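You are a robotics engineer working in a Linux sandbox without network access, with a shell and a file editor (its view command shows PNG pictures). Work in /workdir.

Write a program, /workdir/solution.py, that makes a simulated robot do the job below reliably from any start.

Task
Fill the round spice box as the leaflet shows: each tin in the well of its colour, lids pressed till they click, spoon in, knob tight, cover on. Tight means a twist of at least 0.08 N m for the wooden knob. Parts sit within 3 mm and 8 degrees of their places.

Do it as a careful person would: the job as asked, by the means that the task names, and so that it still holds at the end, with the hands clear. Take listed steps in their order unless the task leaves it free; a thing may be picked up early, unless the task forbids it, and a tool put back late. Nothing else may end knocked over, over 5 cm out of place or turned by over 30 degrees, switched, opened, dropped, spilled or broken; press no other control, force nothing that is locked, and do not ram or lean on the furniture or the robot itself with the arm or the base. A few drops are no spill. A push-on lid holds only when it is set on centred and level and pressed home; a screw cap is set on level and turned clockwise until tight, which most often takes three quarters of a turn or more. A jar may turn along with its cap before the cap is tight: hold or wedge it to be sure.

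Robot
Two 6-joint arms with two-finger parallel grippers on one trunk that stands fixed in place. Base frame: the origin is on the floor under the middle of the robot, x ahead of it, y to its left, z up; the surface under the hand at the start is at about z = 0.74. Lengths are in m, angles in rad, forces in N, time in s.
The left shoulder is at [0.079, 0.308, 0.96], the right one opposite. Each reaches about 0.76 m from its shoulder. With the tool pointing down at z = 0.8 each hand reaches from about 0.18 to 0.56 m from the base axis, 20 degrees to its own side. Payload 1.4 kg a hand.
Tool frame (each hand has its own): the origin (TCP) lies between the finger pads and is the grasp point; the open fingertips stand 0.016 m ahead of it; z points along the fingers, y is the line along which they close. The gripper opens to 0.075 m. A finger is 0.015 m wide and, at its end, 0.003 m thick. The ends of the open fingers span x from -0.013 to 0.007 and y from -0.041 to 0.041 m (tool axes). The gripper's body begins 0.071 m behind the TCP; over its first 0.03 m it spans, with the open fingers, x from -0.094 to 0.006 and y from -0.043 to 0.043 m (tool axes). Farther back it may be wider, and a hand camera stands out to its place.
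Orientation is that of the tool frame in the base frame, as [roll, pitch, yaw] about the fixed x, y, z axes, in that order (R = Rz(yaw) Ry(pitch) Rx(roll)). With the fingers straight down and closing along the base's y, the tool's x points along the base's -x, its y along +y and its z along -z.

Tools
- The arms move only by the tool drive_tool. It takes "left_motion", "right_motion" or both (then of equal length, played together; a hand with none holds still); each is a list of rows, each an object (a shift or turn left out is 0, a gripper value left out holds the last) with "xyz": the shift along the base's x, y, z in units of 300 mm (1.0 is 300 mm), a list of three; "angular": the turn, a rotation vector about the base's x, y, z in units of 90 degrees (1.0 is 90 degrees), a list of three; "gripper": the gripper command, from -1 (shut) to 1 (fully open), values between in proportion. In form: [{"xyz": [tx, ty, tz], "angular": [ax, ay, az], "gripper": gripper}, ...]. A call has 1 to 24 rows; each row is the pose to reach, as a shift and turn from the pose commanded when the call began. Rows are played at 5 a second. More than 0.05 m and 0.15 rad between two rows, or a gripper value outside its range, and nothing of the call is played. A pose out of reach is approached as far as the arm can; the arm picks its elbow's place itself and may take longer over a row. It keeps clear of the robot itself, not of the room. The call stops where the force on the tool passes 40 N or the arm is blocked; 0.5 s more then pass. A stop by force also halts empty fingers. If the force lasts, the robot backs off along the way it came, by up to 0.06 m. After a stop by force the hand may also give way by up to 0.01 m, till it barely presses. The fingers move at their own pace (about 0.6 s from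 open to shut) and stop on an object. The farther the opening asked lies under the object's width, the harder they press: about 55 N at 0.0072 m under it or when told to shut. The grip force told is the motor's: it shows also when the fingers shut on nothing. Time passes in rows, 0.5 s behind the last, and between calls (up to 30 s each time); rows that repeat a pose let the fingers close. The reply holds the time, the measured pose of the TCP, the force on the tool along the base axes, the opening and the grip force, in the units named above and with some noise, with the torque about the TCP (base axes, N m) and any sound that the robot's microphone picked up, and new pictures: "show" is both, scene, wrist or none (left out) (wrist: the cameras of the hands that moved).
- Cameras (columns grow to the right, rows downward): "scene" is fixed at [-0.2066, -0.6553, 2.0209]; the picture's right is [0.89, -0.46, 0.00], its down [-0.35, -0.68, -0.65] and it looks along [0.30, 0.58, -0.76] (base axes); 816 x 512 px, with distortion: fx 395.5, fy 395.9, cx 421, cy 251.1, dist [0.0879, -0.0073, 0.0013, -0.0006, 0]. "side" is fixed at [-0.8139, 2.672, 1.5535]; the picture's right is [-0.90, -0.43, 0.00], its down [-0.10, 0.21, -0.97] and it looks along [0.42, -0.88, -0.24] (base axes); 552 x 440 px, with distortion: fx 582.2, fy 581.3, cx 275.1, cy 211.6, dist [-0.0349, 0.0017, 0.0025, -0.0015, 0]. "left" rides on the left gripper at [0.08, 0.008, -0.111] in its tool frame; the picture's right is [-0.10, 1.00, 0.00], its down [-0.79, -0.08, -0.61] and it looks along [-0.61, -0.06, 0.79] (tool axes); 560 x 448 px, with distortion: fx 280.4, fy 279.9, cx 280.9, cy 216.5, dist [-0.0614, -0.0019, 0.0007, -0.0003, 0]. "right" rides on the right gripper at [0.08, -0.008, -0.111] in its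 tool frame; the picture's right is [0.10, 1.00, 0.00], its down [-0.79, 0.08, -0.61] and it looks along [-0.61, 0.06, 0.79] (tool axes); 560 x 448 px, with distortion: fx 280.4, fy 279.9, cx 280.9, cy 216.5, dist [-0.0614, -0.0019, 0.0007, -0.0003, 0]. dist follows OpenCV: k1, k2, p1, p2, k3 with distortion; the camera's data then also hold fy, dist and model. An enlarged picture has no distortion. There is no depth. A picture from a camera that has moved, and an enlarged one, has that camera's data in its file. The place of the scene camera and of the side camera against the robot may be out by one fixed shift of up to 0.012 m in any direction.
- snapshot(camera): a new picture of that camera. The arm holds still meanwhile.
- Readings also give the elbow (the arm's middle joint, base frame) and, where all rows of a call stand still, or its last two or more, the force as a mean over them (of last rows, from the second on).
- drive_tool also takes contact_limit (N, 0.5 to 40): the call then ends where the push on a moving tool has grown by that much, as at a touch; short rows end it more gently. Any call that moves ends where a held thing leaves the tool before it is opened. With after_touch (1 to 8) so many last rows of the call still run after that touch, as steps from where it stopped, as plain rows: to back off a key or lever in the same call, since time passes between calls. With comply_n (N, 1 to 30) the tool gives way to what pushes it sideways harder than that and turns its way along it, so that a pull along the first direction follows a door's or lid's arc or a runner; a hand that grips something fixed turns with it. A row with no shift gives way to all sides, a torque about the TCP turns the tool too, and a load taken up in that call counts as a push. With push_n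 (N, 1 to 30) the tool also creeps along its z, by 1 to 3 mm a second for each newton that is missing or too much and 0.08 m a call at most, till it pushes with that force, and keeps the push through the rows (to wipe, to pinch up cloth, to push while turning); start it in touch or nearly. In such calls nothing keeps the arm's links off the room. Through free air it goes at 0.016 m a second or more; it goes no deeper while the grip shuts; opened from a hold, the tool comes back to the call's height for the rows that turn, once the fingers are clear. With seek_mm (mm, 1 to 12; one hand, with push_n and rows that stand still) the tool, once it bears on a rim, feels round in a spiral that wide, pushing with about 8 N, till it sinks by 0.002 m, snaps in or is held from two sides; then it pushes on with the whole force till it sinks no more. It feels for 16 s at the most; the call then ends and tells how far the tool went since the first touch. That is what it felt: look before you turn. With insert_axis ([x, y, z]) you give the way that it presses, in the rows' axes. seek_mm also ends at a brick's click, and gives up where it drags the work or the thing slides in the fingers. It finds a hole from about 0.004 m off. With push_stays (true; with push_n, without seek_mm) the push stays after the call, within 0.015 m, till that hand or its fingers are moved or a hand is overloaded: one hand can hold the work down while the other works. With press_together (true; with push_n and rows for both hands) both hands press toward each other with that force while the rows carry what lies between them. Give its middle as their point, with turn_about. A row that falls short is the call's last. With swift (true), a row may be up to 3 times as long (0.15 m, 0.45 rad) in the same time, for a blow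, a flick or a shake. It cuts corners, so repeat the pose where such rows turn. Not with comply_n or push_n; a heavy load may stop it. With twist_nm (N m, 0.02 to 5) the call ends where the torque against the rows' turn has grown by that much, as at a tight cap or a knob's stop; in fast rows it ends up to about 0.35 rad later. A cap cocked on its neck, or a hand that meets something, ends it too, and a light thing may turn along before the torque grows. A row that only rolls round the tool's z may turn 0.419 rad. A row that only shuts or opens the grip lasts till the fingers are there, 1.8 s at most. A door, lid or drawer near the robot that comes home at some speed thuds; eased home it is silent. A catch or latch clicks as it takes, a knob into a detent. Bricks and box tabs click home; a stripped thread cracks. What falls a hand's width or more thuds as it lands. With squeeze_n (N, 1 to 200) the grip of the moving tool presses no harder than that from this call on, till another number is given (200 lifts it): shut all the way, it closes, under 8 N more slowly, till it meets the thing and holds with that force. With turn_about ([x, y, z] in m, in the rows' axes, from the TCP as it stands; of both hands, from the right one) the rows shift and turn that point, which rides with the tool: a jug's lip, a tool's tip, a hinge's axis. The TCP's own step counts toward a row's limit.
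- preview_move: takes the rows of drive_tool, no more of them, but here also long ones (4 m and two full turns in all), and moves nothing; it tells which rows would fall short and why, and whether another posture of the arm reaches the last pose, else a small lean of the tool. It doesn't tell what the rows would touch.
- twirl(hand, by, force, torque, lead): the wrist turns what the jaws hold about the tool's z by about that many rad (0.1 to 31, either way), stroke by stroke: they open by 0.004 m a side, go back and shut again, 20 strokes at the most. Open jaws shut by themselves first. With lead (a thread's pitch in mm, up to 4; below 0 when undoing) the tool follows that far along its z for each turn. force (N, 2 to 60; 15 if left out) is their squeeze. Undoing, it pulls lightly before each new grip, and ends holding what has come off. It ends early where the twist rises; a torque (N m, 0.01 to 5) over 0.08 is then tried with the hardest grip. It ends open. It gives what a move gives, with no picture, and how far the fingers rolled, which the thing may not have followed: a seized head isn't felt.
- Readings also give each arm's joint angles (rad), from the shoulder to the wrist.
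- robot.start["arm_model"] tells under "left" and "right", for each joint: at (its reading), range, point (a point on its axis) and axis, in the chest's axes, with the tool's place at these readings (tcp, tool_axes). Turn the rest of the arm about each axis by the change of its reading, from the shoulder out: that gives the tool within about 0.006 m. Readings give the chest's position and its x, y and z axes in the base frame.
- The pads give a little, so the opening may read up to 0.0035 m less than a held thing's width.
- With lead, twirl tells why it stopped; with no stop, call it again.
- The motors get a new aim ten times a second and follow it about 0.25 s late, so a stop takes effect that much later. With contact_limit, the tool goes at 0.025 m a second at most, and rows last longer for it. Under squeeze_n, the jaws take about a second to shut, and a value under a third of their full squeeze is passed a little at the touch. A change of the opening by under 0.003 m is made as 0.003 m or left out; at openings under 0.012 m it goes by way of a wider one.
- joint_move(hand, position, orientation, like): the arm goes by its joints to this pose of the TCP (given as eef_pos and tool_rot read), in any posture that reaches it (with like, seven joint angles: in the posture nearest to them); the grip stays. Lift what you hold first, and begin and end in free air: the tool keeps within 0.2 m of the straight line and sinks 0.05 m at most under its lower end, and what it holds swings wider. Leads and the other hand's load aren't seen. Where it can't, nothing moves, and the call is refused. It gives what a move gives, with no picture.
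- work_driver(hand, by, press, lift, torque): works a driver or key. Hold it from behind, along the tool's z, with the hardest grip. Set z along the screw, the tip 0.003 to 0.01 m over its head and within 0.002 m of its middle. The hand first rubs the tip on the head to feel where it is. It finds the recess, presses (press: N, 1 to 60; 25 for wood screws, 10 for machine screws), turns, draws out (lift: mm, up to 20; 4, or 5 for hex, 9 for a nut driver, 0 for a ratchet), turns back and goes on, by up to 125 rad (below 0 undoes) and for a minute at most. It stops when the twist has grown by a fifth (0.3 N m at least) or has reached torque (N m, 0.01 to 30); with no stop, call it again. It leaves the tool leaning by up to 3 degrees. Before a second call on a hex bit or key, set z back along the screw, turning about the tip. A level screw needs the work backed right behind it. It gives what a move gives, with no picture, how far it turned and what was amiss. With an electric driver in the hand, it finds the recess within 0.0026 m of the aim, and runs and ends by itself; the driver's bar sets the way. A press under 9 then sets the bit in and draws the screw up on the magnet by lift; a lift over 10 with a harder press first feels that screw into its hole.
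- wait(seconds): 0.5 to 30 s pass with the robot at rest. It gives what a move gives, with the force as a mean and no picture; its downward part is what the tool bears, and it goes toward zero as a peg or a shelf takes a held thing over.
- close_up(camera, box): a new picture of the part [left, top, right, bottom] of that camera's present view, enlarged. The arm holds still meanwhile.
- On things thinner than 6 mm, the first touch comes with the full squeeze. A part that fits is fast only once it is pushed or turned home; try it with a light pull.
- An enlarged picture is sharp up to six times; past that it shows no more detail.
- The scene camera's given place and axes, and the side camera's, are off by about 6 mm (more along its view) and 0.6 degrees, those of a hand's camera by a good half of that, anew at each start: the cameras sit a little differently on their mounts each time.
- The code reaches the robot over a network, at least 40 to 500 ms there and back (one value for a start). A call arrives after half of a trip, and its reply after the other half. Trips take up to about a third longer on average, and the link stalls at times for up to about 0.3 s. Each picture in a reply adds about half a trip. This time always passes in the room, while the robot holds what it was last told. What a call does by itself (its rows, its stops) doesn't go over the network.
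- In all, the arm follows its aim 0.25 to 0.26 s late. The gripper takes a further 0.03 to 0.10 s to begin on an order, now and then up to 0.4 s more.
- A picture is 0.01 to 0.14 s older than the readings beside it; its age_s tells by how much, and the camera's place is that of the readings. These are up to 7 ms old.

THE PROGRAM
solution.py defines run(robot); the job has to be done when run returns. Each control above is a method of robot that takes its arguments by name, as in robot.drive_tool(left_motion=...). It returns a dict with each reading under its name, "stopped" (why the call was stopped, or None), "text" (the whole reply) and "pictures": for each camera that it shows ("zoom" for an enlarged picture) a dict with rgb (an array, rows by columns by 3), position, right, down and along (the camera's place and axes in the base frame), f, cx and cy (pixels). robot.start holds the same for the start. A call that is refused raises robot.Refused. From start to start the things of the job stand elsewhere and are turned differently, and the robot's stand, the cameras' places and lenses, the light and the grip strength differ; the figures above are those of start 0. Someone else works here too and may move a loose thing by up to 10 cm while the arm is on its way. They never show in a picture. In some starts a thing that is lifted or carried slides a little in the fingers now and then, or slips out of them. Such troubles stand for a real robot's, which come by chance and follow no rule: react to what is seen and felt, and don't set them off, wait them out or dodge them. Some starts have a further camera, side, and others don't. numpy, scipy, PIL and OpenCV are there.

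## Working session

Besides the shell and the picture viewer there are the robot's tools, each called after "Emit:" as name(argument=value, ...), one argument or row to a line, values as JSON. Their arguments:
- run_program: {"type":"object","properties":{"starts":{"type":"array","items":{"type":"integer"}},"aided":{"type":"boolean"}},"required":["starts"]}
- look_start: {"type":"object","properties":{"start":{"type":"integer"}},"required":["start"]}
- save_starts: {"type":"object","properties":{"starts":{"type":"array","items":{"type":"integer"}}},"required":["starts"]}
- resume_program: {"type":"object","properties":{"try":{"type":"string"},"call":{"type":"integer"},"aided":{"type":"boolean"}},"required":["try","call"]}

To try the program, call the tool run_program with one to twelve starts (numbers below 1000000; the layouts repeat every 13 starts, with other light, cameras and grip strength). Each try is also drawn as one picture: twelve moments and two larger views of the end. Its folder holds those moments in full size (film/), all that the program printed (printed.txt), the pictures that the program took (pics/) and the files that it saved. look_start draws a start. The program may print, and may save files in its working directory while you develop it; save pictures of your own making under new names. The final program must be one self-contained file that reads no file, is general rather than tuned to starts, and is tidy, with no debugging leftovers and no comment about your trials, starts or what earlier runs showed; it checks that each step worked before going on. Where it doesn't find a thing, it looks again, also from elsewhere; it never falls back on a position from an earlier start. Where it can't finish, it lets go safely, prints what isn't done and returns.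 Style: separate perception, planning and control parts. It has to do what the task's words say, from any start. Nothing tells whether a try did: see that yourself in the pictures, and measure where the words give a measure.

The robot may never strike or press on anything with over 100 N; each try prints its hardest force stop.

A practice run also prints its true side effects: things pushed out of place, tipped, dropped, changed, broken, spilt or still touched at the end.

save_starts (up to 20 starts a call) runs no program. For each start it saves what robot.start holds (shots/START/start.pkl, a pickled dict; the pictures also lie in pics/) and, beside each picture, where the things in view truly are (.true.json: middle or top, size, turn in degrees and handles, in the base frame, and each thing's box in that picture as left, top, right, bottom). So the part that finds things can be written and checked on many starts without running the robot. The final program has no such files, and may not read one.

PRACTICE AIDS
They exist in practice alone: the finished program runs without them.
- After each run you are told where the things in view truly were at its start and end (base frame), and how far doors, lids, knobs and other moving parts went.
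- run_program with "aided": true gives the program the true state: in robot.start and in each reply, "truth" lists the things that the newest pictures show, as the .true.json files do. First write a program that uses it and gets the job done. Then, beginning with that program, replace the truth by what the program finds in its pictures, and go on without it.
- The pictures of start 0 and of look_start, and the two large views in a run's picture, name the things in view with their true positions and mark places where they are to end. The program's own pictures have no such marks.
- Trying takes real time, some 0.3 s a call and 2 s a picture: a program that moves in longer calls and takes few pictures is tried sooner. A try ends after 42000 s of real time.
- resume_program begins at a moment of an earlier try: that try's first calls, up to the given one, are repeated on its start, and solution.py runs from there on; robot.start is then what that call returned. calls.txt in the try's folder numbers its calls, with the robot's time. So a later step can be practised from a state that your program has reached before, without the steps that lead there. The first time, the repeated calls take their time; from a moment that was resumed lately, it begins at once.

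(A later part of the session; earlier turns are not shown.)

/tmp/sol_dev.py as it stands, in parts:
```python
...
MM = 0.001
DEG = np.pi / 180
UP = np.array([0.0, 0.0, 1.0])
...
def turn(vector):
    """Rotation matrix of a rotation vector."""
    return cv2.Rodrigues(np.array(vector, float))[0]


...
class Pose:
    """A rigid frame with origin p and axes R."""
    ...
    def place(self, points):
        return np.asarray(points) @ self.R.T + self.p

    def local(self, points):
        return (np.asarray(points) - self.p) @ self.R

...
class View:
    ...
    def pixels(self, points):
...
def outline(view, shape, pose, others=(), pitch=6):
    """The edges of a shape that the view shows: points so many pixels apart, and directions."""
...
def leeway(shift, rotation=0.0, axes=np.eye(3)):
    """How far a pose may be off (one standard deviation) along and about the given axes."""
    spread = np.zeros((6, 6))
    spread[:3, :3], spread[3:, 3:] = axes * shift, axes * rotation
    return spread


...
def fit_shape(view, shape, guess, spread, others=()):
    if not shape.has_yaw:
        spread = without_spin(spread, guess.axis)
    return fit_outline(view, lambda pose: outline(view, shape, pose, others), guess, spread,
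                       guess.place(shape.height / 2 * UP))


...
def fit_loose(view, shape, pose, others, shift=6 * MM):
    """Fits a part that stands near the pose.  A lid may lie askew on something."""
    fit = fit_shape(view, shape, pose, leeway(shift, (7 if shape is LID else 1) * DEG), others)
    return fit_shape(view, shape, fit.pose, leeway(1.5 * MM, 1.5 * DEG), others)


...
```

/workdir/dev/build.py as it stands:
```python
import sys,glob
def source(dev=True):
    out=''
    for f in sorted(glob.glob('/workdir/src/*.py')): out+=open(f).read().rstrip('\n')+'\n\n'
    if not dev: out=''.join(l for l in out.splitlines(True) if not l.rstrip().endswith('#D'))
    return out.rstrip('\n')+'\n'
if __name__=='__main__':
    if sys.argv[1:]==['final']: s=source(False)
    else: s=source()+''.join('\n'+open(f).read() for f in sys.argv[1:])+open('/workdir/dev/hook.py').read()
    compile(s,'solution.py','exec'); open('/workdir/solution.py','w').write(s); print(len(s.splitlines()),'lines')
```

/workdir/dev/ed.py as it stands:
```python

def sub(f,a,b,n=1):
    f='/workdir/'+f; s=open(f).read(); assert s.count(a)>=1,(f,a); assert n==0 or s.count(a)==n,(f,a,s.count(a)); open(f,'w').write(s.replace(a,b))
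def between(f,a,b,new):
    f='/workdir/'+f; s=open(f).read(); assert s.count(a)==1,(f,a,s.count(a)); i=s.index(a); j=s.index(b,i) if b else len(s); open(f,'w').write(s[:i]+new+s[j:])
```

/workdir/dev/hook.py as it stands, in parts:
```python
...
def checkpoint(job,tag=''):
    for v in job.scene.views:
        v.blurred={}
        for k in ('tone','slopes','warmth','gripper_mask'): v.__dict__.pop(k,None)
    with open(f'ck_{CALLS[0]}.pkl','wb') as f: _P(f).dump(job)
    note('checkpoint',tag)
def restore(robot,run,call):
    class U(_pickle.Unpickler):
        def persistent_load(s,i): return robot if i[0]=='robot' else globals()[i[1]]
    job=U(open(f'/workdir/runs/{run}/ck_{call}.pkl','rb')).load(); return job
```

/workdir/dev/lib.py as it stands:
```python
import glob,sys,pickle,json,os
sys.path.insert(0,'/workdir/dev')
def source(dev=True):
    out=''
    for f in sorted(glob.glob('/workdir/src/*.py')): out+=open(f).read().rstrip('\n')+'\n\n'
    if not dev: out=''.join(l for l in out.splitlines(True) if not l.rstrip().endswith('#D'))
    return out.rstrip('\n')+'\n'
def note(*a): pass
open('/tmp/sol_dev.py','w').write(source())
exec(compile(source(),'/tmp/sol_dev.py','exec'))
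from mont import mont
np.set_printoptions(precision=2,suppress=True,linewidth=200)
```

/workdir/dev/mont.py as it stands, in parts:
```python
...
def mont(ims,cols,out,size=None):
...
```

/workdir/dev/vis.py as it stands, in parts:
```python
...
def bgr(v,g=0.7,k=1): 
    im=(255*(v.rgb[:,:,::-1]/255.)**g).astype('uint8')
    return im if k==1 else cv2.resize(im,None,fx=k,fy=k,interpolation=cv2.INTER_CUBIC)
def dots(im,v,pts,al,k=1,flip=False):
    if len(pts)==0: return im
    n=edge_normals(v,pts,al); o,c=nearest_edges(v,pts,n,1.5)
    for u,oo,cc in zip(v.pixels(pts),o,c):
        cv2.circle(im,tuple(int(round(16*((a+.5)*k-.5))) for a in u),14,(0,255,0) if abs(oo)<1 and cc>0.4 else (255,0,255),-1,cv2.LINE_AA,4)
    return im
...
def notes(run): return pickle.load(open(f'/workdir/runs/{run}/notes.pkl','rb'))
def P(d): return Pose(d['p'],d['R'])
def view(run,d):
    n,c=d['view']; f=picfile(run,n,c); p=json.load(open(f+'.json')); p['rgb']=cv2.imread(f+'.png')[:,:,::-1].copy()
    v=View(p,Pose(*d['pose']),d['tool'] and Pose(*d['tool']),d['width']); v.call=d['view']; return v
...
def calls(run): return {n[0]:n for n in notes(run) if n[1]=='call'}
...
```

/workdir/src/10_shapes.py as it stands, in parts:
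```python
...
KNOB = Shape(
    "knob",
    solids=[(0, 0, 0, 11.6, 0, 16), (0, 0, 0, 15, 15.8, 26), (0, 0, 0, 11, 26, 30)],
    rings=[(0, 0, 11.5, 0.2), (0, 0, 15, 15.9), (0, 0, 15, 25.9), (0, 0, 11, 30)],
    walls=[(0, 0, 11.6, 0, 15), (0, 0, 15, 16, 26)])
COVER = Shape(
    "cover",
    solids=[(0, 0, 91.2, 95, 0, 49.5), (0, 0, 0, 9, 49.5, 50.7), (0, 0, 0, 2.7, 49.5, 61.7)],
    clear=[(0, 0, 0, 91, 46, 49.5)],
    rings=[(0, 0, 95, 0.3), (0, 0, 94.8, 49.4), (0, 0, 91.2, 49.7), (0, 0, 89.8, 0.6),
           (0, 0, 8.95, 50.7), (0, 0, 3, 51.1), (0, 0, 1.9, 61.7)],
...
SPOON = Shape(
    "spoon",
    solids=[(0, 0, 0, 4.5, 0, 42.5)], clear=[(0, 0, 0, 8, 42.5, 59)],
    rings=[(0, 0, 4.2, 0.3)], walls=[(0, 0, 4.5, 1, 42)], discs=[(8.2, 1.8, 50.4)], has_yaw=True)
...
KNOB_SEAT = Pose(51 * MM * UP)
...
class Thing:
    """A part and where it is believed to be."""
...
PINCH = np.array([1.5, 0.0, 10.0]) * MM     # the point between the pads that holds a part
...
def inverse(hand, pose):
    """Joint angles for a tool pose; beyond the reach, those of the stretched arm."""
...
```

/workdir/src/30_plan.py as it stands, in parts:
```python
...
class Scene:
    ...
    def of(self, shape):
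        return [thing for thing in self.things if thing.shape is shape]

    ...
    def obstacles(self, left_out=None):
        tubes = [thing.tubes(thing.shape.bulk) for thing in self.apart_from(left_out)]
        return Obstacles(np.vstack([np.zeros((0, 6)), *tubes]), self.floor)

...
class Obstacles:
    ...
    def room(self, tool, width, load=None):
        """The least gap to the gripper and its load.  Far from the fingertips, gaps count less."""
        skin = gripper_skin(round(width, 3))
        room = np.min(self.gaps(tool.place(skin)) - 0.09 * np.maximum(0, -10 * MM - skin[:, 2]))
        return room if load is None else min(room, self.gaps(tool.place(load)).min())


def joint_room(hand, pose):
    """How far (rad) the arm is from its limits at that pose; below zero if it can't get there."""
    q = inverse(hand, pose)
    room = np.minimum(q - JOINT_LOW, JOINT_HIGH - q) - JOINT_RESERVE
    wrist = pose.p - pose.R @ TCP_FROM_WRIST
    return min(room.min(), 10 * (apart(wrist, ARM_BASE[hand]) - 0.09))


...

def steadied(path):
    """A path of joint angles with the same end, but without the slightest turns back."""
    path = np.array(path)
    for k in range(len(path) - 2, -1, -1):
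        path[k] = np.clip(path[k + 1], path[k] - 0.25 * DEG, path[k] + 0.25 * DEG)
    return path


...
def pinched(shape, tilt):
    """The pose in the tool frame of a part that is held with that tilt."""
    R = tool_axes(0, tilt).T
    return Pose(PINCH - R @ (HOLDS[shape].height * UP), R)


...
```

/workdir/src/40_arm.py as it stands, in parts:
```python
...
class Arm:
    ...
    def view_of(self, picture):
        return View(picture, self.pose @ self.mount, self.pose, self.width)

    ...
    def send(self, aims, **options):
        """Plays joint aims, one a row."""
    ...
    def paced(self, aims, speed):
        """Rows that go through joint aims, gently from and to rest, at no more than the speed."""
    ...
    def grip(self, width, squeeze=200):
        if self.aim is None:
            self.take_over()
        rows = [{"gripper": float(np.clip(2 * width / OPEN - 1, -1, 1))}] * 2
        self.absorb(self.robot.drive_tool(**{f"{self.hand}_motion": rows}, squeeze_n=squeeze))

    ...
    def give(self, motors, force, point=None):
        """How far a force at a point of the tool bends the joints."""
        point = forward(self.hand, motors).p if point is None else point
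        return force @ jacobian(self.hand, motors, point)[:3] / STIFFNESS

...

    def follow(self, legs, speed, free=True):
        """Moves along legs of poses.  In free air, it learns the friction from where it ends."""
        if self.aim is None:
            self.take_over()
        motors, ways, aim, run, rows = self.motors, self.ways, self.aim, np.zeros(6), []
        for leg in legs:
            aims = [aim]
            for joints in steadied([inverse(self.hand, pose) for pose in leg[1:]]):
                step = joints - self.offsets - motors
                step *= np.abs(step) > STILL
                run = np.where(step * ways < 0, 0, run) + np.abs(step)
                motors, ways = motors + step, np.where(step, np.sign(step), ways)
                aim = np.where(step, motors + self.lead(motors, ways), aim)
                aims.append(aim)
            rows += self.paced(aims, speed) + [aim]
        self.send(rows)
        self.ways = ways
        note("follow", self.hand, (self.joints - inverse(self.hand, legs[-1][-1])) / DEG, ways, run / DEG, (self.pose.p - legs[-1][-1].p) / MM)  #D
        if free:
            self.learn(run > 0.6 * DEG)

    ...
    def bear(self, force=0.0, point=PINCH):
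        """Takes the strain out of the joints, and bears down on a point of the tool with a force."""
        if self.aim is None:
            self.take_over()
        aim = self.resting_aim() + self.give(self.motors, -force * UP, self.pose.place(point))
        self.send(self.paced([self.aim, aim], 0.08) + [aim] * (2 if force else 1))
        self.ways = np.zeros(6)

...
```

```bash
cd /workdir; head -c 1500 runs/015_start0/printed.txt; echo; python dev/log.py 015_start0 | cut -c1-170; cat runs/015_start0/calls.txt | tail -n 22
```

```text
knob at [ 0.25 -0.01 56.88]
['time_s: 295.7', 'right_eef_pos: [0.4835, -0.2409, 0.8143]', 'right_tool_rot: [-3.11, -0.01, 1.136]', 'right_contact_force: [0.9, 0.3, 3.1]', 'right_mean force: [0.97, 0.39, 3.97]', 'right_moment: [0.05, 0.1, 0.09]', 'right_gripper_width: 0.0749', 'right_gripper_force: 0.0', 'right_joint angles: [0.038, 0.675, 0.0, 1.595, 0.895, 1.548, 2.042]', 'fingers rolled: 1.431', 'strokes: 4']
cover 0.76 [ 486.88 -247.29  746.52] knob 0.71 [-0.07 -0.4  56.75]
['time_s: 325.4', 'right_eef_pos: [0.4915, -0.2421, 0.8142]', 'right_tool_rot: [-3.112, -0.011, 1.129]', 'right_contact_force: [7.2, 0.6, 1.1]', 'right_moment: [-0.02, 0.1, 0.07]', 'right_gripper_width: 0.0277', 'right_gripper_force: 15.9', 'right_joint angles: [0.035, 0.702, 0.0, 1.55, 0.911, 1.548, 2.046]', 'fingers rolled: 0.052', 'strokes: 3', 'stopped: the arm has no room for the strokes']
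cover 0.82 [ 487.91 -247.45  747.1 ] knob 0.90 [-0.27 -0.6  56.42]
['time_s: 349.5', 'right_eef_pos: [0.4924, -0.2408, 0.8143]', 'right_tool_rot: [-3.098, -0.014, 1.131]', 'right_contact_force: [6.2, 0.4, 0.6]', 'right_moment: [-0.07, 0.02, 0.1]', 'right_gripper_width: 0.0281', 'right_gripper_force: 15.9', 'right_joint angles: [0.033, 0.714, 0.0, 1.531, 0.93, 1.538, 2.044]', 'fingers rolled: 0.052', 'strokes: 3', 'stopped: the arm has no room for the strokes']
cover 0.84 [ 488.34 -247.41  746.98] knob 0.91 [-0.34 -0.62 56.29]
['time_s: 378.8', 'right_eef_pos: [0.4973, -0.2356, 0.8152]', 'right_tool_rot: [-3.081, 
0 plan spoon [ 440.5 -381.4  745.9] right 8 None
4 inspect spoon holder m 0.86 n 92 d [-2.2 -1.4  0.3] lean [-0.6 -1.7] err [0.25 0.07 0.52]
4 inspect spoon m 0.72 n 48 d [-0.7  0.1  0. ] lean [-0.2  0.3] err [0.36 0.08 0.53]
5 correct right [-0.1 -0.2 -1.3  0.1  0.1 -0. ]
6 gripped right w 15.1 pinch at [-0.2  0.1 52.5] q [-11.  36.  96.  40.  -1. -12.]
9 held spoon m 0.75 n 68 d [-0.  -1.2  1.1] lean [-1.9  0.5] err [0.06 0.37 0.51]
9 base box m 0.90 n 833 d [-0.5  0.2  0.4] lean [0.2 0.1] err [0.03 0.05 0.11]
9 base box m 0.91 n 833 d [-0.  0. -0.] lean [0.2 0.1] err [0.03 0.05 0.11]
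12 held spoon m 0.71 n 69 d [-0.2  0.4  0.1] lean [ 0.8 -1.9] err [0.38 0.07 0.5 ]
12 base box m 0.88 n 1018 d [ 1.8 -0.9  1. ] lean [0.  0.1] err [0.04 0.02 0.05]
12 base box m 0.88 n 1003 d [ 0. -0. -0.] lean [0.  0.1] err [0.04 0.02 0.05]
12 correct right [ 1.9 -2.9  0.  -0.4  1.6 -0.5]
13 jog [ 0.    0.    0.    0.    0.7  -0.81] -> [ 0.17  0.05  0.02 -0.02  0.74 -0.58]
14 held spoon m 0.76 n 70 d [-0.5 -0.1  0.8] lean [ 0.4 -2.4] err [0.38 0.06 0.49]
14 base box m 0.88 n 1028 d [-1.2  1.3 -0.6] lean [0.  0.1] err [0.04 0.02 0.05]
14 base box m 0.88 n 1036 d [-0.  0.  0.] lean [0.  0.1] err [0.04 0.02 0.05]
14 correct right [ 0.5  0.4  0.   0.1  2.  -0.9]
15 jog [0.   0.   0.   0.   0.   0.41] -> [-0.08 -0.05  0.09 -0.11  0.    0.37]
16 held spoon m 0.73 n 68 d [-0.3  0.   0.6] lean [ 0.5 -2.9] err [0.38 0.06 0.49]
16 base box m 0.88 n 1021 d [ 0.6 -0.4  0.1] lean [0.1 0.1] err [0.04 0.02 0.05]
16 base box m 0.88 n 1021 d [ 0.  0. -0.] lean [0.1 0.1] err [0.04 0.02 0.05]
16 correct right [ 1.   0.2  0.   0.1  2.5 -0.5]
17 jog [ 0.    0.    0.   -0.21  0.   -0.54] -> [-0.05  0.02 -0.03  0.07 -0.11 -0.56]
18 held spoon m 0.74 n 70 d [-0.4 -0.1  0.6] lean [ 0.4 -2.9] err [0.38 0.06 0.49]
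18 base box m 0.88 n 1017 d [-0.3 -0.2 -0.1] lean [0.1 0.2] err [0.04 0.02 0.05]
18 base box m 0.88 n 1023 d [-0.  0.  0.] lean [0.1 0.2] err [0.04 0.02 0.05]
18 correct right [ 1.5  0.9  0.   0.3  2.5 -1.1]
19 jog [ 0.    0.    0.   -0.31  0.    0.  ] -> [ 0.03 -0.01 -0.06 -0.38  0.09 -0.02]
20 held spoon m 0.68 n 66 d [ 0.2  0.  -0.1] lean [ 0.6 -3.3] err [0.39 0.07 0.49]
20 base box m 0.89 n 1024 d [ 0.1 -0.1  0.3] lean [0.  0.2] err [0.04 0.02 0.05]
20 base box m 0.89 n 1023 d [ 0. -0. -0.] lean [0.  0.2] err [0.04 0.02 0.05]
20 correct right [-0.6 -0.8  0.   0.   2.8 -1.1]
21 jog [ 0.    0.    0.    0.18  0.   -0.15] -> [ 0.02  0.   -0.08  0.59 -0.02 -0.09]
22 held spoon m 0.75 n 70 d [-0.4 -0.   0.5] lean [ 0.3 -2.8] err [0.38 0.06 0.49]
22 base box m 0.89 n 1017 d [-0.2  0.3 -0.1] lean [0.1 0.2] err [0.04 0.02 0.05]
22 base box m 0.89 n 1022 d [ 0.  0. -0.] lean [0.1 0.2] err [0.04 0.02 0.05]
22 correct right [ 2.1  1.4  0.   0.4  2.3 -1.2]
23 jog [ 0.    0.    0.   -0.48  0.   -0.27] -> [ 0.01  0.04 -0.09 -0.47  0.   -0.33]
24 held spoon m 0.72 n 66 d [ 0.1 -0.  -0.2] lean [ 0.5 -3.4] err [0.39 0.07 0.49]
24 base box m 0.89 n 1035 d [0.2 0.2 0.1] lean [0.1 0.2] err [0.04 0.02 0.05]
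24 base box m 0.89 n 1030 d [-0. -0.  0.] lean [0.1 0.2] err [0.04 0.02 0.05]
24 correct right [-0.1 -0.1  0.   0.3  2.8 -1.6]
25 dipped [-1.9  2.4 17.5]
26 lowered [0.  0.9 2.2]
30 base box m 0.89 n 978 d [ 0.3 -0.1  0.6] lean [0.1 0.1] err [0.04 0.02 0.05]
30 base box m 0.89 n 972 d [-0.  0.  0.] lean [0.1 0.1] err [0.04 0.02 0.05]
30 seated spoon m 0.65 n 61 d [-1.7  0.5  0.1] lean [-0.1  1. ] err [0.58 0.07 1.02]
30 plan knob [ 277.5 -457.6  738.2] right 0 None
33 inspect knob m 0.86 n 136 d [0.9 1.4 0.5] lean [-0.5  0.7] err [0.13 0.1  0.31]
34 correct right [-0.6  1.2 -1.   0.   0.   0.3]
35 gripped right w 28.4 pinch at [ 1.2 -1.3 21.7] q [-36.  28. 123.  30.   1.   5.]
38 held knob m 0.90 n 133 d [0.7 0.2 0.3] lean [ 0.1 -0.1] err [0.11 0.05 0.19]
38 base cover m 0.90 n 325 d [-0.9 -2.5  0.4] lean [-0.2  0. ] err [0.1  0.07 0.09]
38 base cover m 0.92 n 328 d [-0. -0.  0.] lean [-0.2  0. ] err [0.09 0.07 0.09]
40 held knob m 0.84 n 133 d [-0.2 -0.1  0.1] lean [-0.5 -0.3] err [0.12 0.05 0.19]
40 base cover m 0.87 n 281 d [ 0.3 -1.3 -0.2] lean [-0.4  0. ] err [0.12 0.09 0.09]
40 base cover m 0.88 n 282 d [-0. -0.  0.] lean [-0.4  0. ] err [0.11 0.09 0.09]
40 correct right [-0.2 -1.3  0.   0.2 -0.6 -0. ]
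41 jog [ 0.    0.    0.    0.    0.   -1.34] -> [ 0.15 -0.05  0.03  0.04 -0.13 -1.4 ]
42 held knob m 0.86 n 133 d [-0. -0.  0.] lean [-0.4 -0.2] err [0.11 0.05 0.19]
42 base cover m 0.88 n 280 d [-0.3  1.8  0.6] lean [-0.3 -0. ] err [0.11 0.09 0.09]
42 base cover m 0.89 n 281 d [ 0.  0. -0.] lean [-0.3 -0. ] err [0.11 0.09 0.09]
42 correct right [-0.4 -0.   0.   0.3 -0.7 -0. ]
43 dipped [-1.3 -0.7  5.6]
45 held knob m 0.83 n 144 d [ 0.5  0.1 -0.1] lean [-0.3 -0. ] err [0.11 0.05 0.18]
45 base cover m 0.82 n 199 d [-0.6 -0.2 -0.8] lean [-0.2 -0.3] err [0.68 0.43 0.24]
45 base cover m 0.82 n 208 d [ 0.3  0.  -0.1] lean [-0.2 -0.1] err [0.16 0.23 0.15]
45 checkpoint on stud
123 210.8 s drive_tool
124 214.5 s drive_tool
125 214.7 s close_up
126 217.2 s drive_tool
127 217.4 s close_up
128 219.2 s drive_tool
129 219.4 s close_up
130 221.9 s drive_tool
131 223.2 s drive_tool
132 223.4 s close_up
133 295.7 s twirl
134 295.9 s snapshot
135 325.4 s twirl
136 325.6 s snapshot
137 349.5 s twirl
138 349.7 s snapshot
139 378.8 s twirl
140 379.0 s snapshot
141 405.8 s twirl
142 406.0 s snapshot
143 432.6 s twirl
144 432.9 s snapshot
```

View /workdir/runs/015_start0/film.png

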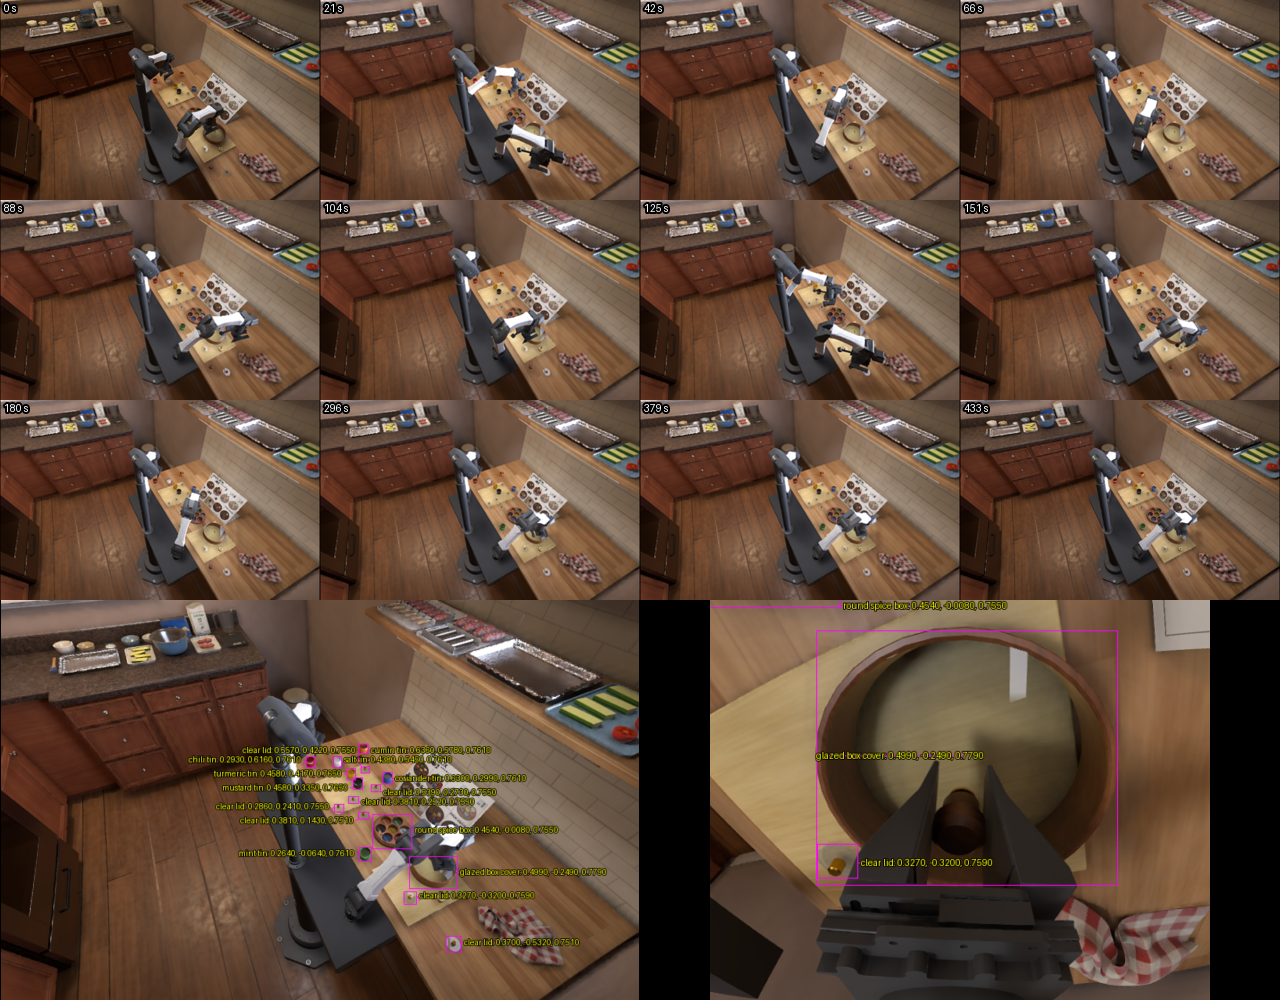

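```bash
cd /workdir && python - <<'E'
import sys; sys.path.insert(0,'/workdir/dev')
from ed import *
f='src/40_arm.py'
sub(f,'''    def follow(self, legs, speed, free=True):
        """Moves along legs of poses.  In free air, it learns the friction from where it ends."""''','''    def follow(self, legs, speed, free=True, force=0.0, **options):
        """Moves along legs of poses, bearing down with a force.  In free air, it learns the friction
        from where it ends."""''')
sub(f,'                aims.append(aim)\n            rows += self.paced(aims, speed) + [aim]\n        self.send(rows)',
 '                aims.append(aim + self.give(motors, -force * UP))\n            rows += self.paced(aims, speed) + aims[-1:]\n        self.send(rows, **options)')
sub('src/30_plan.py','def steadied','''def spin(hand, start, pivot, angle, obstacles):
    """Poses that turn the tool about the upright through a point, by the angle or as far as it can."""
    poses = [start]
    for turned in np.linspace(0, angle, 2 + int(abs(angle) / (5 * DEG)))[1:]:
        pose = Pose(pivot, turn(turned * UP)) @ Pose(-pivot) @ start
        if (joint_room(hand, pose) < min(0, joint_room(hand, poses[-1]))
                or obstacles.room(pose, 50 * MM) < 8 * MM):
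            break
        poses.append(pose)
    return poses


def steadied''')
E
cat > dev/x_knob.py <<'E'
def experiment(robot):
    job=restore(robot,'015_start0',45); scene=job.scene
    arm=job.crew.arms['right']; knob=arm.load; cover=scene.of(COVER)[0]; ob=scene.obstacles(cover)
    arm.grip(0,20)
    for k in range(17):
        poses=spin(arm.hand,arm.pose,arm.pose.place(arm.in_hand.p),-4.5,ob); y0=arm.pose.yaw; M=[]; why=''
        try:
            n=len(poses)//2
            for part in (poses[:n+1],poses[n:]):
                arm.follow([part],0.14,False,4.0,twist_nm=0.25 if k<14 else 2.0); M.append(arm.readings['right_moment'][2])
        except Stopped as e: why=str(e)[-60:]; M.append(arm.readings['right_moment'][2])
        turned=(y0-arm.pose.yaw)%(2*np.pi); F=arm.readings['right_contact_force']
        arm.bear(); knob.pose=arm.pose@arm.in_hand; arm.load=None; arm.grip(50*MM)
        held=pinched(KNOB,0)
        tool=Pose(knob.pose.p,turn(arm.pose.yaw*UP+np.pi*UP))@held.inverse()
        arm.follow([spin(arm.hand,tool,knob.pose.p,4.5,ob)],0.14)
        r=robot.snapshot(camera='right'); v=arm.view_of(r['pictures']['right'])
        T={t['name'].split()[-1]:(t['centre'],t['yaw']) for t in r.get('truth',[]) if 'cover' in t['name'] or 'knob' in t['name']}
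        g=fit_loose(v,KNOB,knob.pose,[],3*MM); knob.pose=g.pose
        f=fit_shape(v,COVER,cover.pose,leeway(3*MM,DEG),[knob]); cover.pose=f.pose
        print(k,'turned %.0f'%(turned/DEG),M,F,why,arm.heard,'| %.2f %.2f'%(f.match,g.match),cover.pose.local(knob.pose.p)/MM,'pinch',(arm.pose.place(PINCH)-knob.pose.p)/MM,T); arm.heard=''
        checkpoint(job,k)
        arm.grip(0,20); arm.load=knob; arm.in_hand=arm.pose.inverse()@knob.pose; arm.in_hand.p[1]=0
E
python dev/build.py dev/x_knob.py
```

```text
1734 lines
```

Emit:
resume_program(
  try="015_start0",
  call=132,
  aided=true,
)

```text
start 0: the program ran to its end; ended at 633 s after 137 calls; force stops 0; side effects: spice knob is still touched; picture: runs/016_start0/film.png
truly, at the start (base frame, m): round spice box middle [0.454, -0.008, 0.755], turned -90.0 degrees; turmeric tin middle [0.458, 0.417, 0.765], turned -90.0 degrees; chili tin middle [0.293, 0.616, 0.761], turned -34.0 degrees; salt tin middle [0.438, 0.545, 0.761], turned 90.0 degrees; mint tin middle [0.264, -0.064, 0.761], turned -48.0 degrees; cumin tin middle [0.636, 0.578, 0.761], turned 43.0 degrees; mustard tin middle [0.458, 0.335, 0.765], turned -90.0 degrees; coriander tin middle [0.63, 0.299, 0.761], turned 61.0 degrees; spice spoon middle [0.439, -0.38, 0.777], turned -90.0 degrees; glazed box cover middle [0.479, -0.245, 0.779], turned -90.0 degrees; clear lid middle [0.557, 0.422, 0.755], turned -6.0 degrees; clear lid middle [0.381, 0.143, 0.751], turned 83.0 degrees; clear lid middle [0.381, 0.252, 0.755], turned 54.0 degrees; clear lid middle [0.539, 0.273, 0.755], turned 6.0 degrees; clear lid middle [0.286, 0.241, 0.755], turned -2.0 degrees; clear lid middle [0.37, -0.532, 0.751], turned 69.0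 degrees
truly, at the end (base frame, m): round spice box middle [0.454, -0.008, 0.755], turned -90.0 degrees; turmeric tin middle [0.458, 0.417, 0.765], turned -90.0 degrees; chili tin middle [0.293, 0.616, 0.761], turned -34.0 degrees; salt tin middle [0.438, 0.545, 0.761], turned 90.0 degrees; mint tin middle [0.264, -0.064, 0.761], turned -48.0 degrees; cumin tin middle [0.636, 0.578, 0.761], turned 43.0 degrees; mustard tin middle [0.458, 0.335, 0.765], turned -90.0 degrees; coriander tin middle [0.63, 0.299, 0.761], turned 61.0 degrees; glazed box cover middle [0.436, -0.215, 0.779], turned -29.0 degrees; clear lid middle [0.557, 0.422, 0.755], turned -6.0 degrees; clear lid middle [0.381, 0.143, 0.751], turned 83.0 degrees; clear lid middle [0.381, 0.252, 0.755], turned 54.0 degrees; clear lid middle [0.539, 0.273, 0.755], turned 6.0 degrees; clear lid middle [0.286, 0.241, 0.755], turned -2.0 degrees; clear lid middle [0.37, -0.532, 0.751], turned 69.0 degrees; clear lid middle [0.327, -0.32, 0.759], turned -88.0 degrees
0, 0.0, 0.0], [0.0, 1.0, 0.0], [0.0, 0.0, 1.0]] | 0.81 0.85 [-0.42  0.86 55.9 ] pinch [ 2.19 -4.55 21.64] {'cover': ([0.479, -0.245, 0.779], -90.0)}
1 turned 228 [0.06, 0.09] [5.7, 0.3, 1.5]   | 0.82 0.89 [-0.53  0.91 55.13] pinch [ 0.96 -3.25 20.6 ] {'cover': ([0.478, -0.245, 0.779], -90.0)}
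2 turned 228 [0.07, 0.08] [5.9, -0.6, 2.1]   | 0.83 0.86 [-0.44  0.82 54.58] pinch [ 1.22 -4.09 19.3 ] {'cover': ([0.478, -0.246, 0.779], -91.0)}
3 turned 228 [0.1, 0.07] [5.2, 0.0, 1.2]   | 0.83 0.91 [-0.27  0.6  54.2 ] pinch [-0.04 -3.13 19.56] {'cover': ([0.477, -0.247, 0.779], -91.0)}
4 turned 228 [0.06, 0.13] [5.2, 0.0, 1.3]   | 0.83 0.84 [-0.42  0.74 53.49] pinch [ 0.66 -3.36 20.16] {'cover': ([0.476, -0.247, 0.779], -91.0)}
5 turned 227 [0.09, 0.07] [6.3, 0.2, 1.8]   | 0.83 0.84 [-0.37  0.72 52.74] pinch [ 0.78 -2.98 19.32] {'cover': ([0.475, -0.248, 0.779], -91.0)}
6 turned 232 [0.11, 0.13] [4.7, 0.2, 0.5]   | 0.84 0.88 [-0.46  0.86 51.9 ] pinch [ 1.16 -1.97 19.53] {'cover': ([0.474, -0.248, 0.779], -92.0)}
7 turned 233 [0.09, 0.09] [5.9, 0.4, 1.6]   | 0.80 0.88 [-0.58  0.78 51.39] pinch [-0.26 -1.45 20.16] {'cover': ([0.474, -0.249, 0.779], -92.0)}
8 turned 233 [0.09, 0.07] [6.5, -0.5, 0.6]   | 0.83 0.88 [-0.5   0.75 50.78] pinch [-0.28 -0.86 19.64] {'cover': ([0.473, -0.249, 0.779], -92.0)}
9 turned 232 [0.1, 0.24] [6.1, -0.4, 1.8]   | 0.87 0.86 [-0.34  0.73 50.4 ] pinch [ 0.16 -2.31 19.65] {'cover': ([0.471, -0.25, 0.779], -106.0)}
10 turned 227 [0.35, 0.27] [6.0, 1.0, 2.3]   | 0.81 0.84 [-0.4   0.73 50.28] pinch [-0.89 -7.56 19.65] {'cover': ([0.467, -0.241, 0.779], 78.0)}
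11 turned 227 [0.32, 0.25] [6.3, 0.3, 1.9]   | 0.81 0.90 [-0.38  0.86 50.15] pinch [-2.01 -7.62 18.49] {'cover': ([0.464, -0.235, 0.779], -103.0)}
12 turned 231 [0.27, 0.28] [6.2, 0.6, 2.5]   | 0.83 0.89 [-0.35  0.76 50.33] pinch [-1.11 -8.14 20.6 ] {'cover': ([0.46, -0.228, 0.779], 97.0)}
13 turned 232 [0.26, 0.18] [7.1, 1.2, 0.0]   | 0.83 0.89 [-0.48  0.73 50.13] pinch [ 0.16 -5.99 17.59] {'cover': ([0.453, -0.226, 0.779], -97.0)}
14 turned 227 [0.26, 0.27] [5.2, 0.1, 3.0]   | 0.83 0.90 [-0.42  0.71 50.22] pinch [ 0.29 -6.26 19.21] {'cover': ([0.447, -0.221, 0.779], 56.0)}
15 turned 227 [0.27, 0.2] [4.9, 1.9, 1.1]   | 0.83 0.90 [-0.47  0.75 50.27] pinch [ 1.25 -4.45 20.76] {'cover': ([0.443, -0.217, 0.779], -166.0)}
16 turned 227 [0.3, 0.31] [5.4, 0.7, 2.4]   | 0.85 0.86 [-0.66  0.8  50.06] pinch [ 0.16 -2.75 20.8 ] {'cover': ([0.437, -0.215, 0.779], -29.0)}
calls 137 real s 718 cpu 6
```

```bash
cd /workdir; tail -n 18 runs/016_start0/calls.txt; ls runs/016_start0 | tr '\n' ' '; cat > /tmp/t.py <<'E'
import sys,time; sys.path.insert(0,'/workdir/dev')
from vis import *
C=calls('016_start0')
for k in sorted(C):
    n=C[k]
    if n[2]=='drive_tool' and k<100:
        rows=n[3]['right_motion']; r=n[4]
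        if 'gripper' not in rows[0]: print(k,len(rows),'%.2f'%rows[-1]['angular'][2],r['right_moment'][2],r['right_contact_force'],end=' | ')
        elif rows[0]['gripper']==-1: print()
E
python /tmp/t.py
```

```text
252 585.6 s snapshot
253 588.4 s drive_tool
254 592.9 s drive_tool
255 597.2 s drive_tool
256 598.3 s drive_tool
257 599.6 s drive_tool
258 605.2 s drive_tool
259 607.8 s drive_tool
260 608.0 s snapshot
261 610.8 s drive_tool
262 615.3 s drive_tool
263 619.6 s drive_tool
264 620.8 s drive_tool
265 622.1 s drive_tool
266 627.7 s drive_tool
267 630.2 s drive_tool
268 630.4 s snapshot
269 633.3 s drive_tool
calls.txt ck_104.pkl ck_112.pkl ck_120.pkl ck_128.pkl ck_136.pkl ck_16.pkl ck_24.pkl ck_32.pkl ck_40.pkl ck_48.pkl ck_56.pkl ck_64.pkl ck_72.pkl ck_8.pkl ck_80.pkl ck_88.pkl ck_96.pkl film film.png notes.pkl pics printed.txt solution.py 
2 11 -0.67 0.04 [8.0, -0.2, 3.4] | 3 11 -0.66 0.1 [5.2, -0.9, 1.3] | 4 2 0.01 -0.03 [-0.9, -1.2, 0.7] | 6 24 1.93 -0.07 [9.1, 2.1, -1.3] | 7 9 0.61 -0.07 [8.3, 1.6, -1.3] | 
10 19 -1.28 0.06 [-6.5, -1.1, 3.4] | 11 18 -1.27 0.09 [5.7, 0.3, 1.5] | 12 2 0.01 0.0 [-0.6, -0.8, 1.2] | 14 24 1.93 -0.07 [8.6, 1.3, -1.4] | 15 9 0.61 -0.07 [7.7, 2.2, -0.9] | 
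18 19 -1.28 0.07 [-5.2, 0.4, 3.8] | 19 18 -1.27 0.08 [5.9, -0.6, 2.1] | 20 2 0.01 -0.02 [-1.4, -1.1, 0.3] | 22 24 1.93 -0.04 [10.2, 1.8, -0.4] | 23 9 0.61 -0.03 [7.5, 1.5, -1.1] | 
26 19 -1.28 0.1 [-5.4, -1.5, 3.3] | 27 18 -1.26 0.07 [5.2, 0.0, 1.2] | 28 2 0.01 0.02 [-1.1, 0.0, -1.0] | 30 24 1.93 -0.08 [9.0, 2.0, 0.1] | 31 9 0.61 -0.08 [7.3, 1.3, -0.2] | 
34 19 -1.29 0.06 [-5.2, -1.1, 3.6] | 35 18 -1.27 0.13 [5.2, 0.0, 1.3] | 36 2 0.01 -0.01 [-1.4, -0.3, 0.8] | 38 24 1.93 -0.07 [8.3, 1.7, -0.8] | 39 9 0.61 -0.09 [8.3, 1.8, -0.4] | 
42 19 -1.28 0.09 [-7.7, -1.6, 3.3] | 43 18 -1.26 0.07 [6.3, 0.2, 1.8] | 44 2 0.02 0.01 [-2.7, -0.5, 0.1] | 46 24 1.93 -0.04 [8.6, 1.1, -1.0] | 47 9 0.61 -0.06 [7.3, 2.2, -0.8] | 
50 19 -1.34 0.11 [-8.6, -1.6, 3.3] | 51 18 -1.26 0.13 [4.7, 0.2, 0.5] | 52 2 0.02 -0.04 [-1.8, 0.2, -0.6] | 54 24 1.91 -0.04 [9.2, 1.4, -0.2] | 55 10 0.69 -0.07 [7.6, 1.0, -1.6] | 
58 19 -1.34 0.09 [-0.6, -0.3, 5.5] | 59 18 -1.26 0.09 [5.9, 0.4, 1.6] | 60 2 0.01 0.04 [0.7, -1.1, 0.1] | 62 24 1.91 -0.09 [9.3, 1.2, -1.6] | 63 10 0.69 -0.06 [4.4, 1.2, -1.1] | 
66 19 -1.34 0.09 [-6.0, -0.1, 3.0] | 67 18 -1.26 0.07 [6.5, -0.5, 0.6] | 68 2 0.01 0.02 [-1.9, -0.9, 0.8] | 70 24 1.91 -0.05 [7.8, 1.4, -1.7] | 71 10 0.69 -0.05 [7.6, 2.0, -0.6] | 
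74 19 -1.34 0.1 [-5.8, -1.5, 3.3] | 75 18 -1.26 0.24 [6.1, -0.4, 1.8] | 76 2 0.02 0.04 [0.4, 0.4, 0.1] | 78 24 1.93 -0.07 [9.1, 1.6, -1.3] | 79 9 0.61 -0.06 [8.2, 1.3, -1.5] | 
82 19 -1.28 0.35 [-4.9, -1.4, 4.7] | 83 18 -1.27 0.27 [6.0, 1.0, 2.3] | 84 2 0.03 0.05 [-0.3, -0.7, 0.1] | 86 24 1.93 -0.04 [8.2, 1.8, -1.5] | 87 9 0.61 -0.04 [7.5, 2.2, -1.1] | 
90 19 -1.28 0.32 [-8.2, -1.3, 4.1] | 91 18 -1.27 0.25 [6.3, 0.3, 1.9] | 92 2 0.03 0.05 [1.2, -0.6, 0.9] | 94 24 1.93 -0.06 [8.2, 1.3, -0.6] | 95 9 0.61 -0.06 [7.0, 1.8, -1.2] | 
98 19 -1.34 0.27 [-2.0, -0.2, 4.7] | 99 18 -1.26 0.28 [6.2, 0.6, 2.5] | 
```

```bash
cd /workdir && cat > dev/x_knob.py <<'E'
def experiment(robot):
    job=restore(robot,'016_start0',80); scene=job.scene
    arm=job.crew.arms['right']; cover=scene.of(COVER)[0]; ob=scene.obstacles(cover)
    knob=Thing(KNOB,cover.pose@KNOB_SEAT)
    arm.grip(0,200); arm.load=knob; arm.in_hand=arm.pose.inverse()@knob.pose; arm.in_hand.p[1]=0
    for F,tw in ((4,2),(8,0.15),(8,0.25),(8,3),(14,3),(22,3),(30,3)):
        poses=spin(arm.hand,arm.pose,arm.pose.place(arm.in_hand.p),-0.6,ob); y0=arm.pose.yaw; why=''
        arm.heard=''
        try: arm.follow([poses],0.06,False,F,twist_nm=tw)
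        except Stopped as e: why=str(e)[-90:]
        r=robot.snapshot(camera='right')
        print(F,'turned %.0f'%((y0-arm.pose.yaw)%(2*np.pi)/DEG),arm.readings['right_moment'][2],arm.readings['right_contact_force'],why,arm.heard,[(t['centre'],t['yaw']) for t in r.get('truth',[]) if 'cover' in t['name']])
        arm.bear()
E
python dev/build.py dev/x_knob.py
```

```text
1724 lines
```

Emit:
resume_program(
  try="016_start0",
  call=212,
  aided=true,
)

```text
start 0: the program ran to its end; ended at 501 s after 24 calls; force stops 0; side effects: spice knob is still touched; picture: runs/017_start0/film.png
truly, at the start (base frame, m): round spice box middle [0.454, -0.008, 0.755], turned -90.0 degrees; turmeric tin middle [0.458, 0.417, 0.765], turned -90.0 degrees; chili tin middle [0.293, 0.616, 0.761], turned -34.0 degrees; salt tin middle [0.438, 0.545, 0.761], turned 90.0 degrees; mint tin middle [0.264, -0.064, 0.761], turned -48.0 degrees; cumin tin middle [0.636, 0.578, 0.761], turned 43.0 degrees; mustard tin middle [0.458, 0.335, 0.765], turned -90.0 degrees; coriander tin middle [0.63, 0.299, 0.761], turned 61.0 degrees; spice spoon middle [0.439, -0.38, 0.777], turned -90.0 degrees; glazed box cover middle [0.479, -0.245, 0.779], turned -90.0 degrees; clear lid middle [0.557, 0.422, 0.755], turned -6.0 degrees; clear lid middle [0.381, 0.143, 0.751], turned 83.0 degrees; clear lid middle [0.381, 0.252, 0.755], turned 54.0 degrees; clear lid middle [0.539, 0.273, 0.755], turned 6.0 degrees; clear lid middle [0.286, 0.241, 0.755], turned -2.0 degrees; clear lid middle [0.37, -0.532, 0.751], turned 69.0 degrees
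truly, at the end (base frame, m): round spice box middle [0.454, -0.008, 0.755], turned -90.0 degrees; turmeric tin middle [0.458, 0.417, 0.765], turned -90.0 degrees; chili tin middle [0.293, 0.616, 0.761], turned -34.0 degrees; salt tin middle [0.438, 0.545, 0.761], turned 90.0 degrees; mint tin middle [0.264, -0.064, 0.761], turned -48.0 degrees; cumin tin middle [0.636, 0.578, 0.761], turned 43.0 degrees; mustard tin middle [0.458, 0.335, 0.765], turned -90.0 degrees; coriander tin middle [0.63, 0.299, 0.761], turned 61.0 degrees; glazed box cover middle [0.477, -0.246, 0.779], turned 179.0 degrees; clear lid middle [0.557, 0.422, 0.755], turned -6.0 degrees; clear lid middle [0.381, 0.143, 0.751], turned 83.0 degrees; clear lid middle [0.381, 0.252, 0.755], turned 54.0 degrees; clear lid middle [0.539, 0.273, 0.755], turned 6.0 degrees; clear lid middle [0.286, 0.241, 0.755], turned -2.0 degrees; clear lid middle [0.37, -0.532, 0.751], turned 69.0 degrees; clear lid middle [0.327, -0.32, 0.759], turned -88.0 degrees
4 turned 33 0.29 [-6.4, -2.1, 4.1]   [([0.472, -0.25, 0.779], -138.0)]
8 turned 3 -0.08 [3.9, 1.4, 2.1] ght hand): the torque grew by the amount asked; the commanded pose is now the measured one  [([0.474, -0.249, 0.779], -141.0)]
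8 turned 3 0.01 [0.7, 0.5, 2.9] ght hand): the torque grew by the amount asked; the commanded pose is now the measured one  [([0.475, -0.247, 0.779], -144.0)]
8 turned 32 0.5 [-3.2, -0.5, 8.5]   [([0.479, -0.245, 0.779], -174.0)]
14 turned 30 0.73 [-4.8, -0.3, 13.2]   [([0.477, -0.246, 0.779], 179.0)]
22 turned 31 0.58 [3.7, -0.4, 18.1]   [([0.477, -0.246, 0.779], 179.0)]
30 turned 33 0.28 [1.4, -0.1, 22.3]   [([0.477, -0.246, 0.779], 179.0)]
calls 24 real s 113 cpu 1
```

```bash
cd /workdir && cat dev/refine.py; cat > /tmp/t.py <<'E'
import sys,time; sys.path.insert(0,'/workdir/dev')
from vis import *
run='015_start0'; ims=[]
for n in notes(run):
    if n[1] in('inspect','held','seated') and n[3]['shape']=='spoon' and n[0] in(4,9,24,30):
        v=view(run,n[2]); p=P(n[4]); u=v.pixels(p.place([[0,0,.03]]))[0].astype(int); k=3
        for over in (0,1):
            im=bgr(v,0.7,k)
            if over: dots(im,v,*outline(v,SPOON,p,[],3),k)
            x,y=max(0,u[0]*k-200),max(0,u[1]*k-260); ims.append(im[y:y+520,x:x+400])
mont(ims,4,'v/a.png')
E
python /tmp/t.py
```

```text
from vis import *
import copy
def refine(shape,obs,fixed,rounds=4,spans=(4,3,2,1.5),groups=None):
    """obs: list of [view,pose,others]; ring r,z and wall r are fitted; fixed: names held, like 'r0','z1','w0'; groups: ring index -> shared index"""
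    sh=copy.deepcopy(shape); nr,nw,nd=len(sh.rings),len(sh.walls),len(sh.discs); groups=groups or {}
    names=[f'{c}{i}' for i in range(nr) for c in 'rz']+[f'w{i}' for i in range(nw)]+[f'{c}{i}' for i in range(nd) for c in 'dh']
    for span in spans:
        H=np.diag([1e6 if n in fixed else 0.5 for n in names]); g=np.zeros(len(names)); stat=np.zeros((nr+nw+nd,3))
        for o in obs:
            v,pose,others=o; pose=o[1]=fit_shape(v,sh,pose,leeway(0.8*MM,0.6*DEG),others).pose
            A=[];B=[];y=[];w=[]
            for i in range(nr+nw+nd):
                one=copy.copy(sh); one.rings=sh.rings[i:i+1]; one.walls=sh.walls[i-nr:i-nr+1] if nr<=i<nr+nw else sh.walls[:0]; one.discs=sh.discs[i-nr-nw:i-nr-nw+1] if i>=nr+nw else sh.discs[:0]
                try: pts,al=outline(v,one,pose,others,4)
                except ValueError: continue
                if len(pts)==0: continue
                n=edge_normals(v,pts,al); off,cl=nearest_edges(v,pts,n,span); rate=lambda d:((v.pixels(pts+d*1e-5)-v.pixels(pts))*n).sum(1)*100
                loc=pose.local(pts); b=np.zeros((len(pts),len(names))); j=groups.get(i,i)
                if i<nr+nw:
                    c=(sh.rings[i] if i<nr else sh.walls[i-nr])[:2]; rad=np.c_[loc[:,:2]-c,0*off]
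                else: rad=loc-(0,0,sh.discs[i-nr-nw,1])
                rad=rad/np.linalg.norm(rad,axis=1,keepdims=True)@pose.R.T
                if i<nr: b[:,2*j]=rate(rad); b[:,2*j+1]=rate(pose.axis)
                elif i<nr+nw: b[:,2*nr+i-nr]=rate(rad)
                else: k=2*nr+nw+2*(i-nr-nw); b[:,k]=rate(rad); b[:,k+1]=rate(pose.axis)
                A.append(np.c_[np.array([rate(e) for e in np.eye(3)]).T,np.array([rate(np.cross(e,pts-pose.p)*50) for e in np.eye(3)]).T]); B.append(b); y.append(off); w.append(cl/(1+(off/(0.6*span))**2)**2)
                stat[j]+=len(off),(cl*(abs(off)<1)).sum(),cl.sum()
            A,B,y,w=np.vstack(A),np.vstack(B),np.concatenate(y),np.concatenate(w)
            Hp=np.linalg.inv(A.T@(A*w[:,None])+1e-2*np.eye(6)); C=B.T@(A*w[:,None])
            H+=B.T@(B*w[:,None])-C@Hp@C.T; g+=B.T@(w*y)-C@Hp@A.T@(w*y)
        d=1.3*np.linalg.solve(H,g)*MM
        for i in range(nr): j=groups.get(i,i); sh.rings[i,2:]+=d[2*j:2*j+2]
        sh.walls[:,2]+=d[2*nr:2*nr+nw]; sh.discs+=d[2*nr+nw:].reshape(-1,2)
    print(sh.name,len(obs),'views')
    for i in range(nr+nw+nd):
        if stat[i,0]: print('  ',i,*((shape.rings[i,2:]/MM,'->',sh.rings[i,2:]/MM) if i<nr else ('wall',shape.walls[i-nr,2]/MM,'-> %.2f'%(sh.walls[i-nr,2]/MM)) if i<nr+nw else ('disc',sh.discs[i-nr-nw]/MM)),'n %d hit %.2f clear %.2f'%(stat[i,0],stat[i,1]/stat[i,0],stat[i,2]/stat[i,0]))
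    return sh
def cands(name,least,top=30):
    R=[r for r in pickle.load(open('/tmp/cand.pkl','rb')) if name in r[2] and r[2][name]['match']>least and max(r[2],key=lambda k:r[2][k]['match'])==name]
    O=[[view(run,n[2]),P(f[name]),()] for run,n,f in R]; O.sort(key=lambda o:-o[0].scale(o[1].p)); return O[:top]
def show(sh,O,k=1.0,cols=3,out='v/a.png',crop=True):
    ims=[]
    for v,p,oth in O:
        u=v.pixels(p.place(sh.skin)); lo=np.maximum(u.min(0)-15,0).astype(int); hi=np.minimum(u.max(0)+15,v.size).astype(int); kk=min(4,500/max(hi-lo))
        im=dots(bgr(v,0.75,kk),v,*outline(v,sh,p,oth,14/kk),kk); ims.append(im[int(lo[1]*kk):int(hi[1]*kk),int(lo[0]*kk):int(hi[0]*kk)])
    return ims
picture count differs 22 21
```

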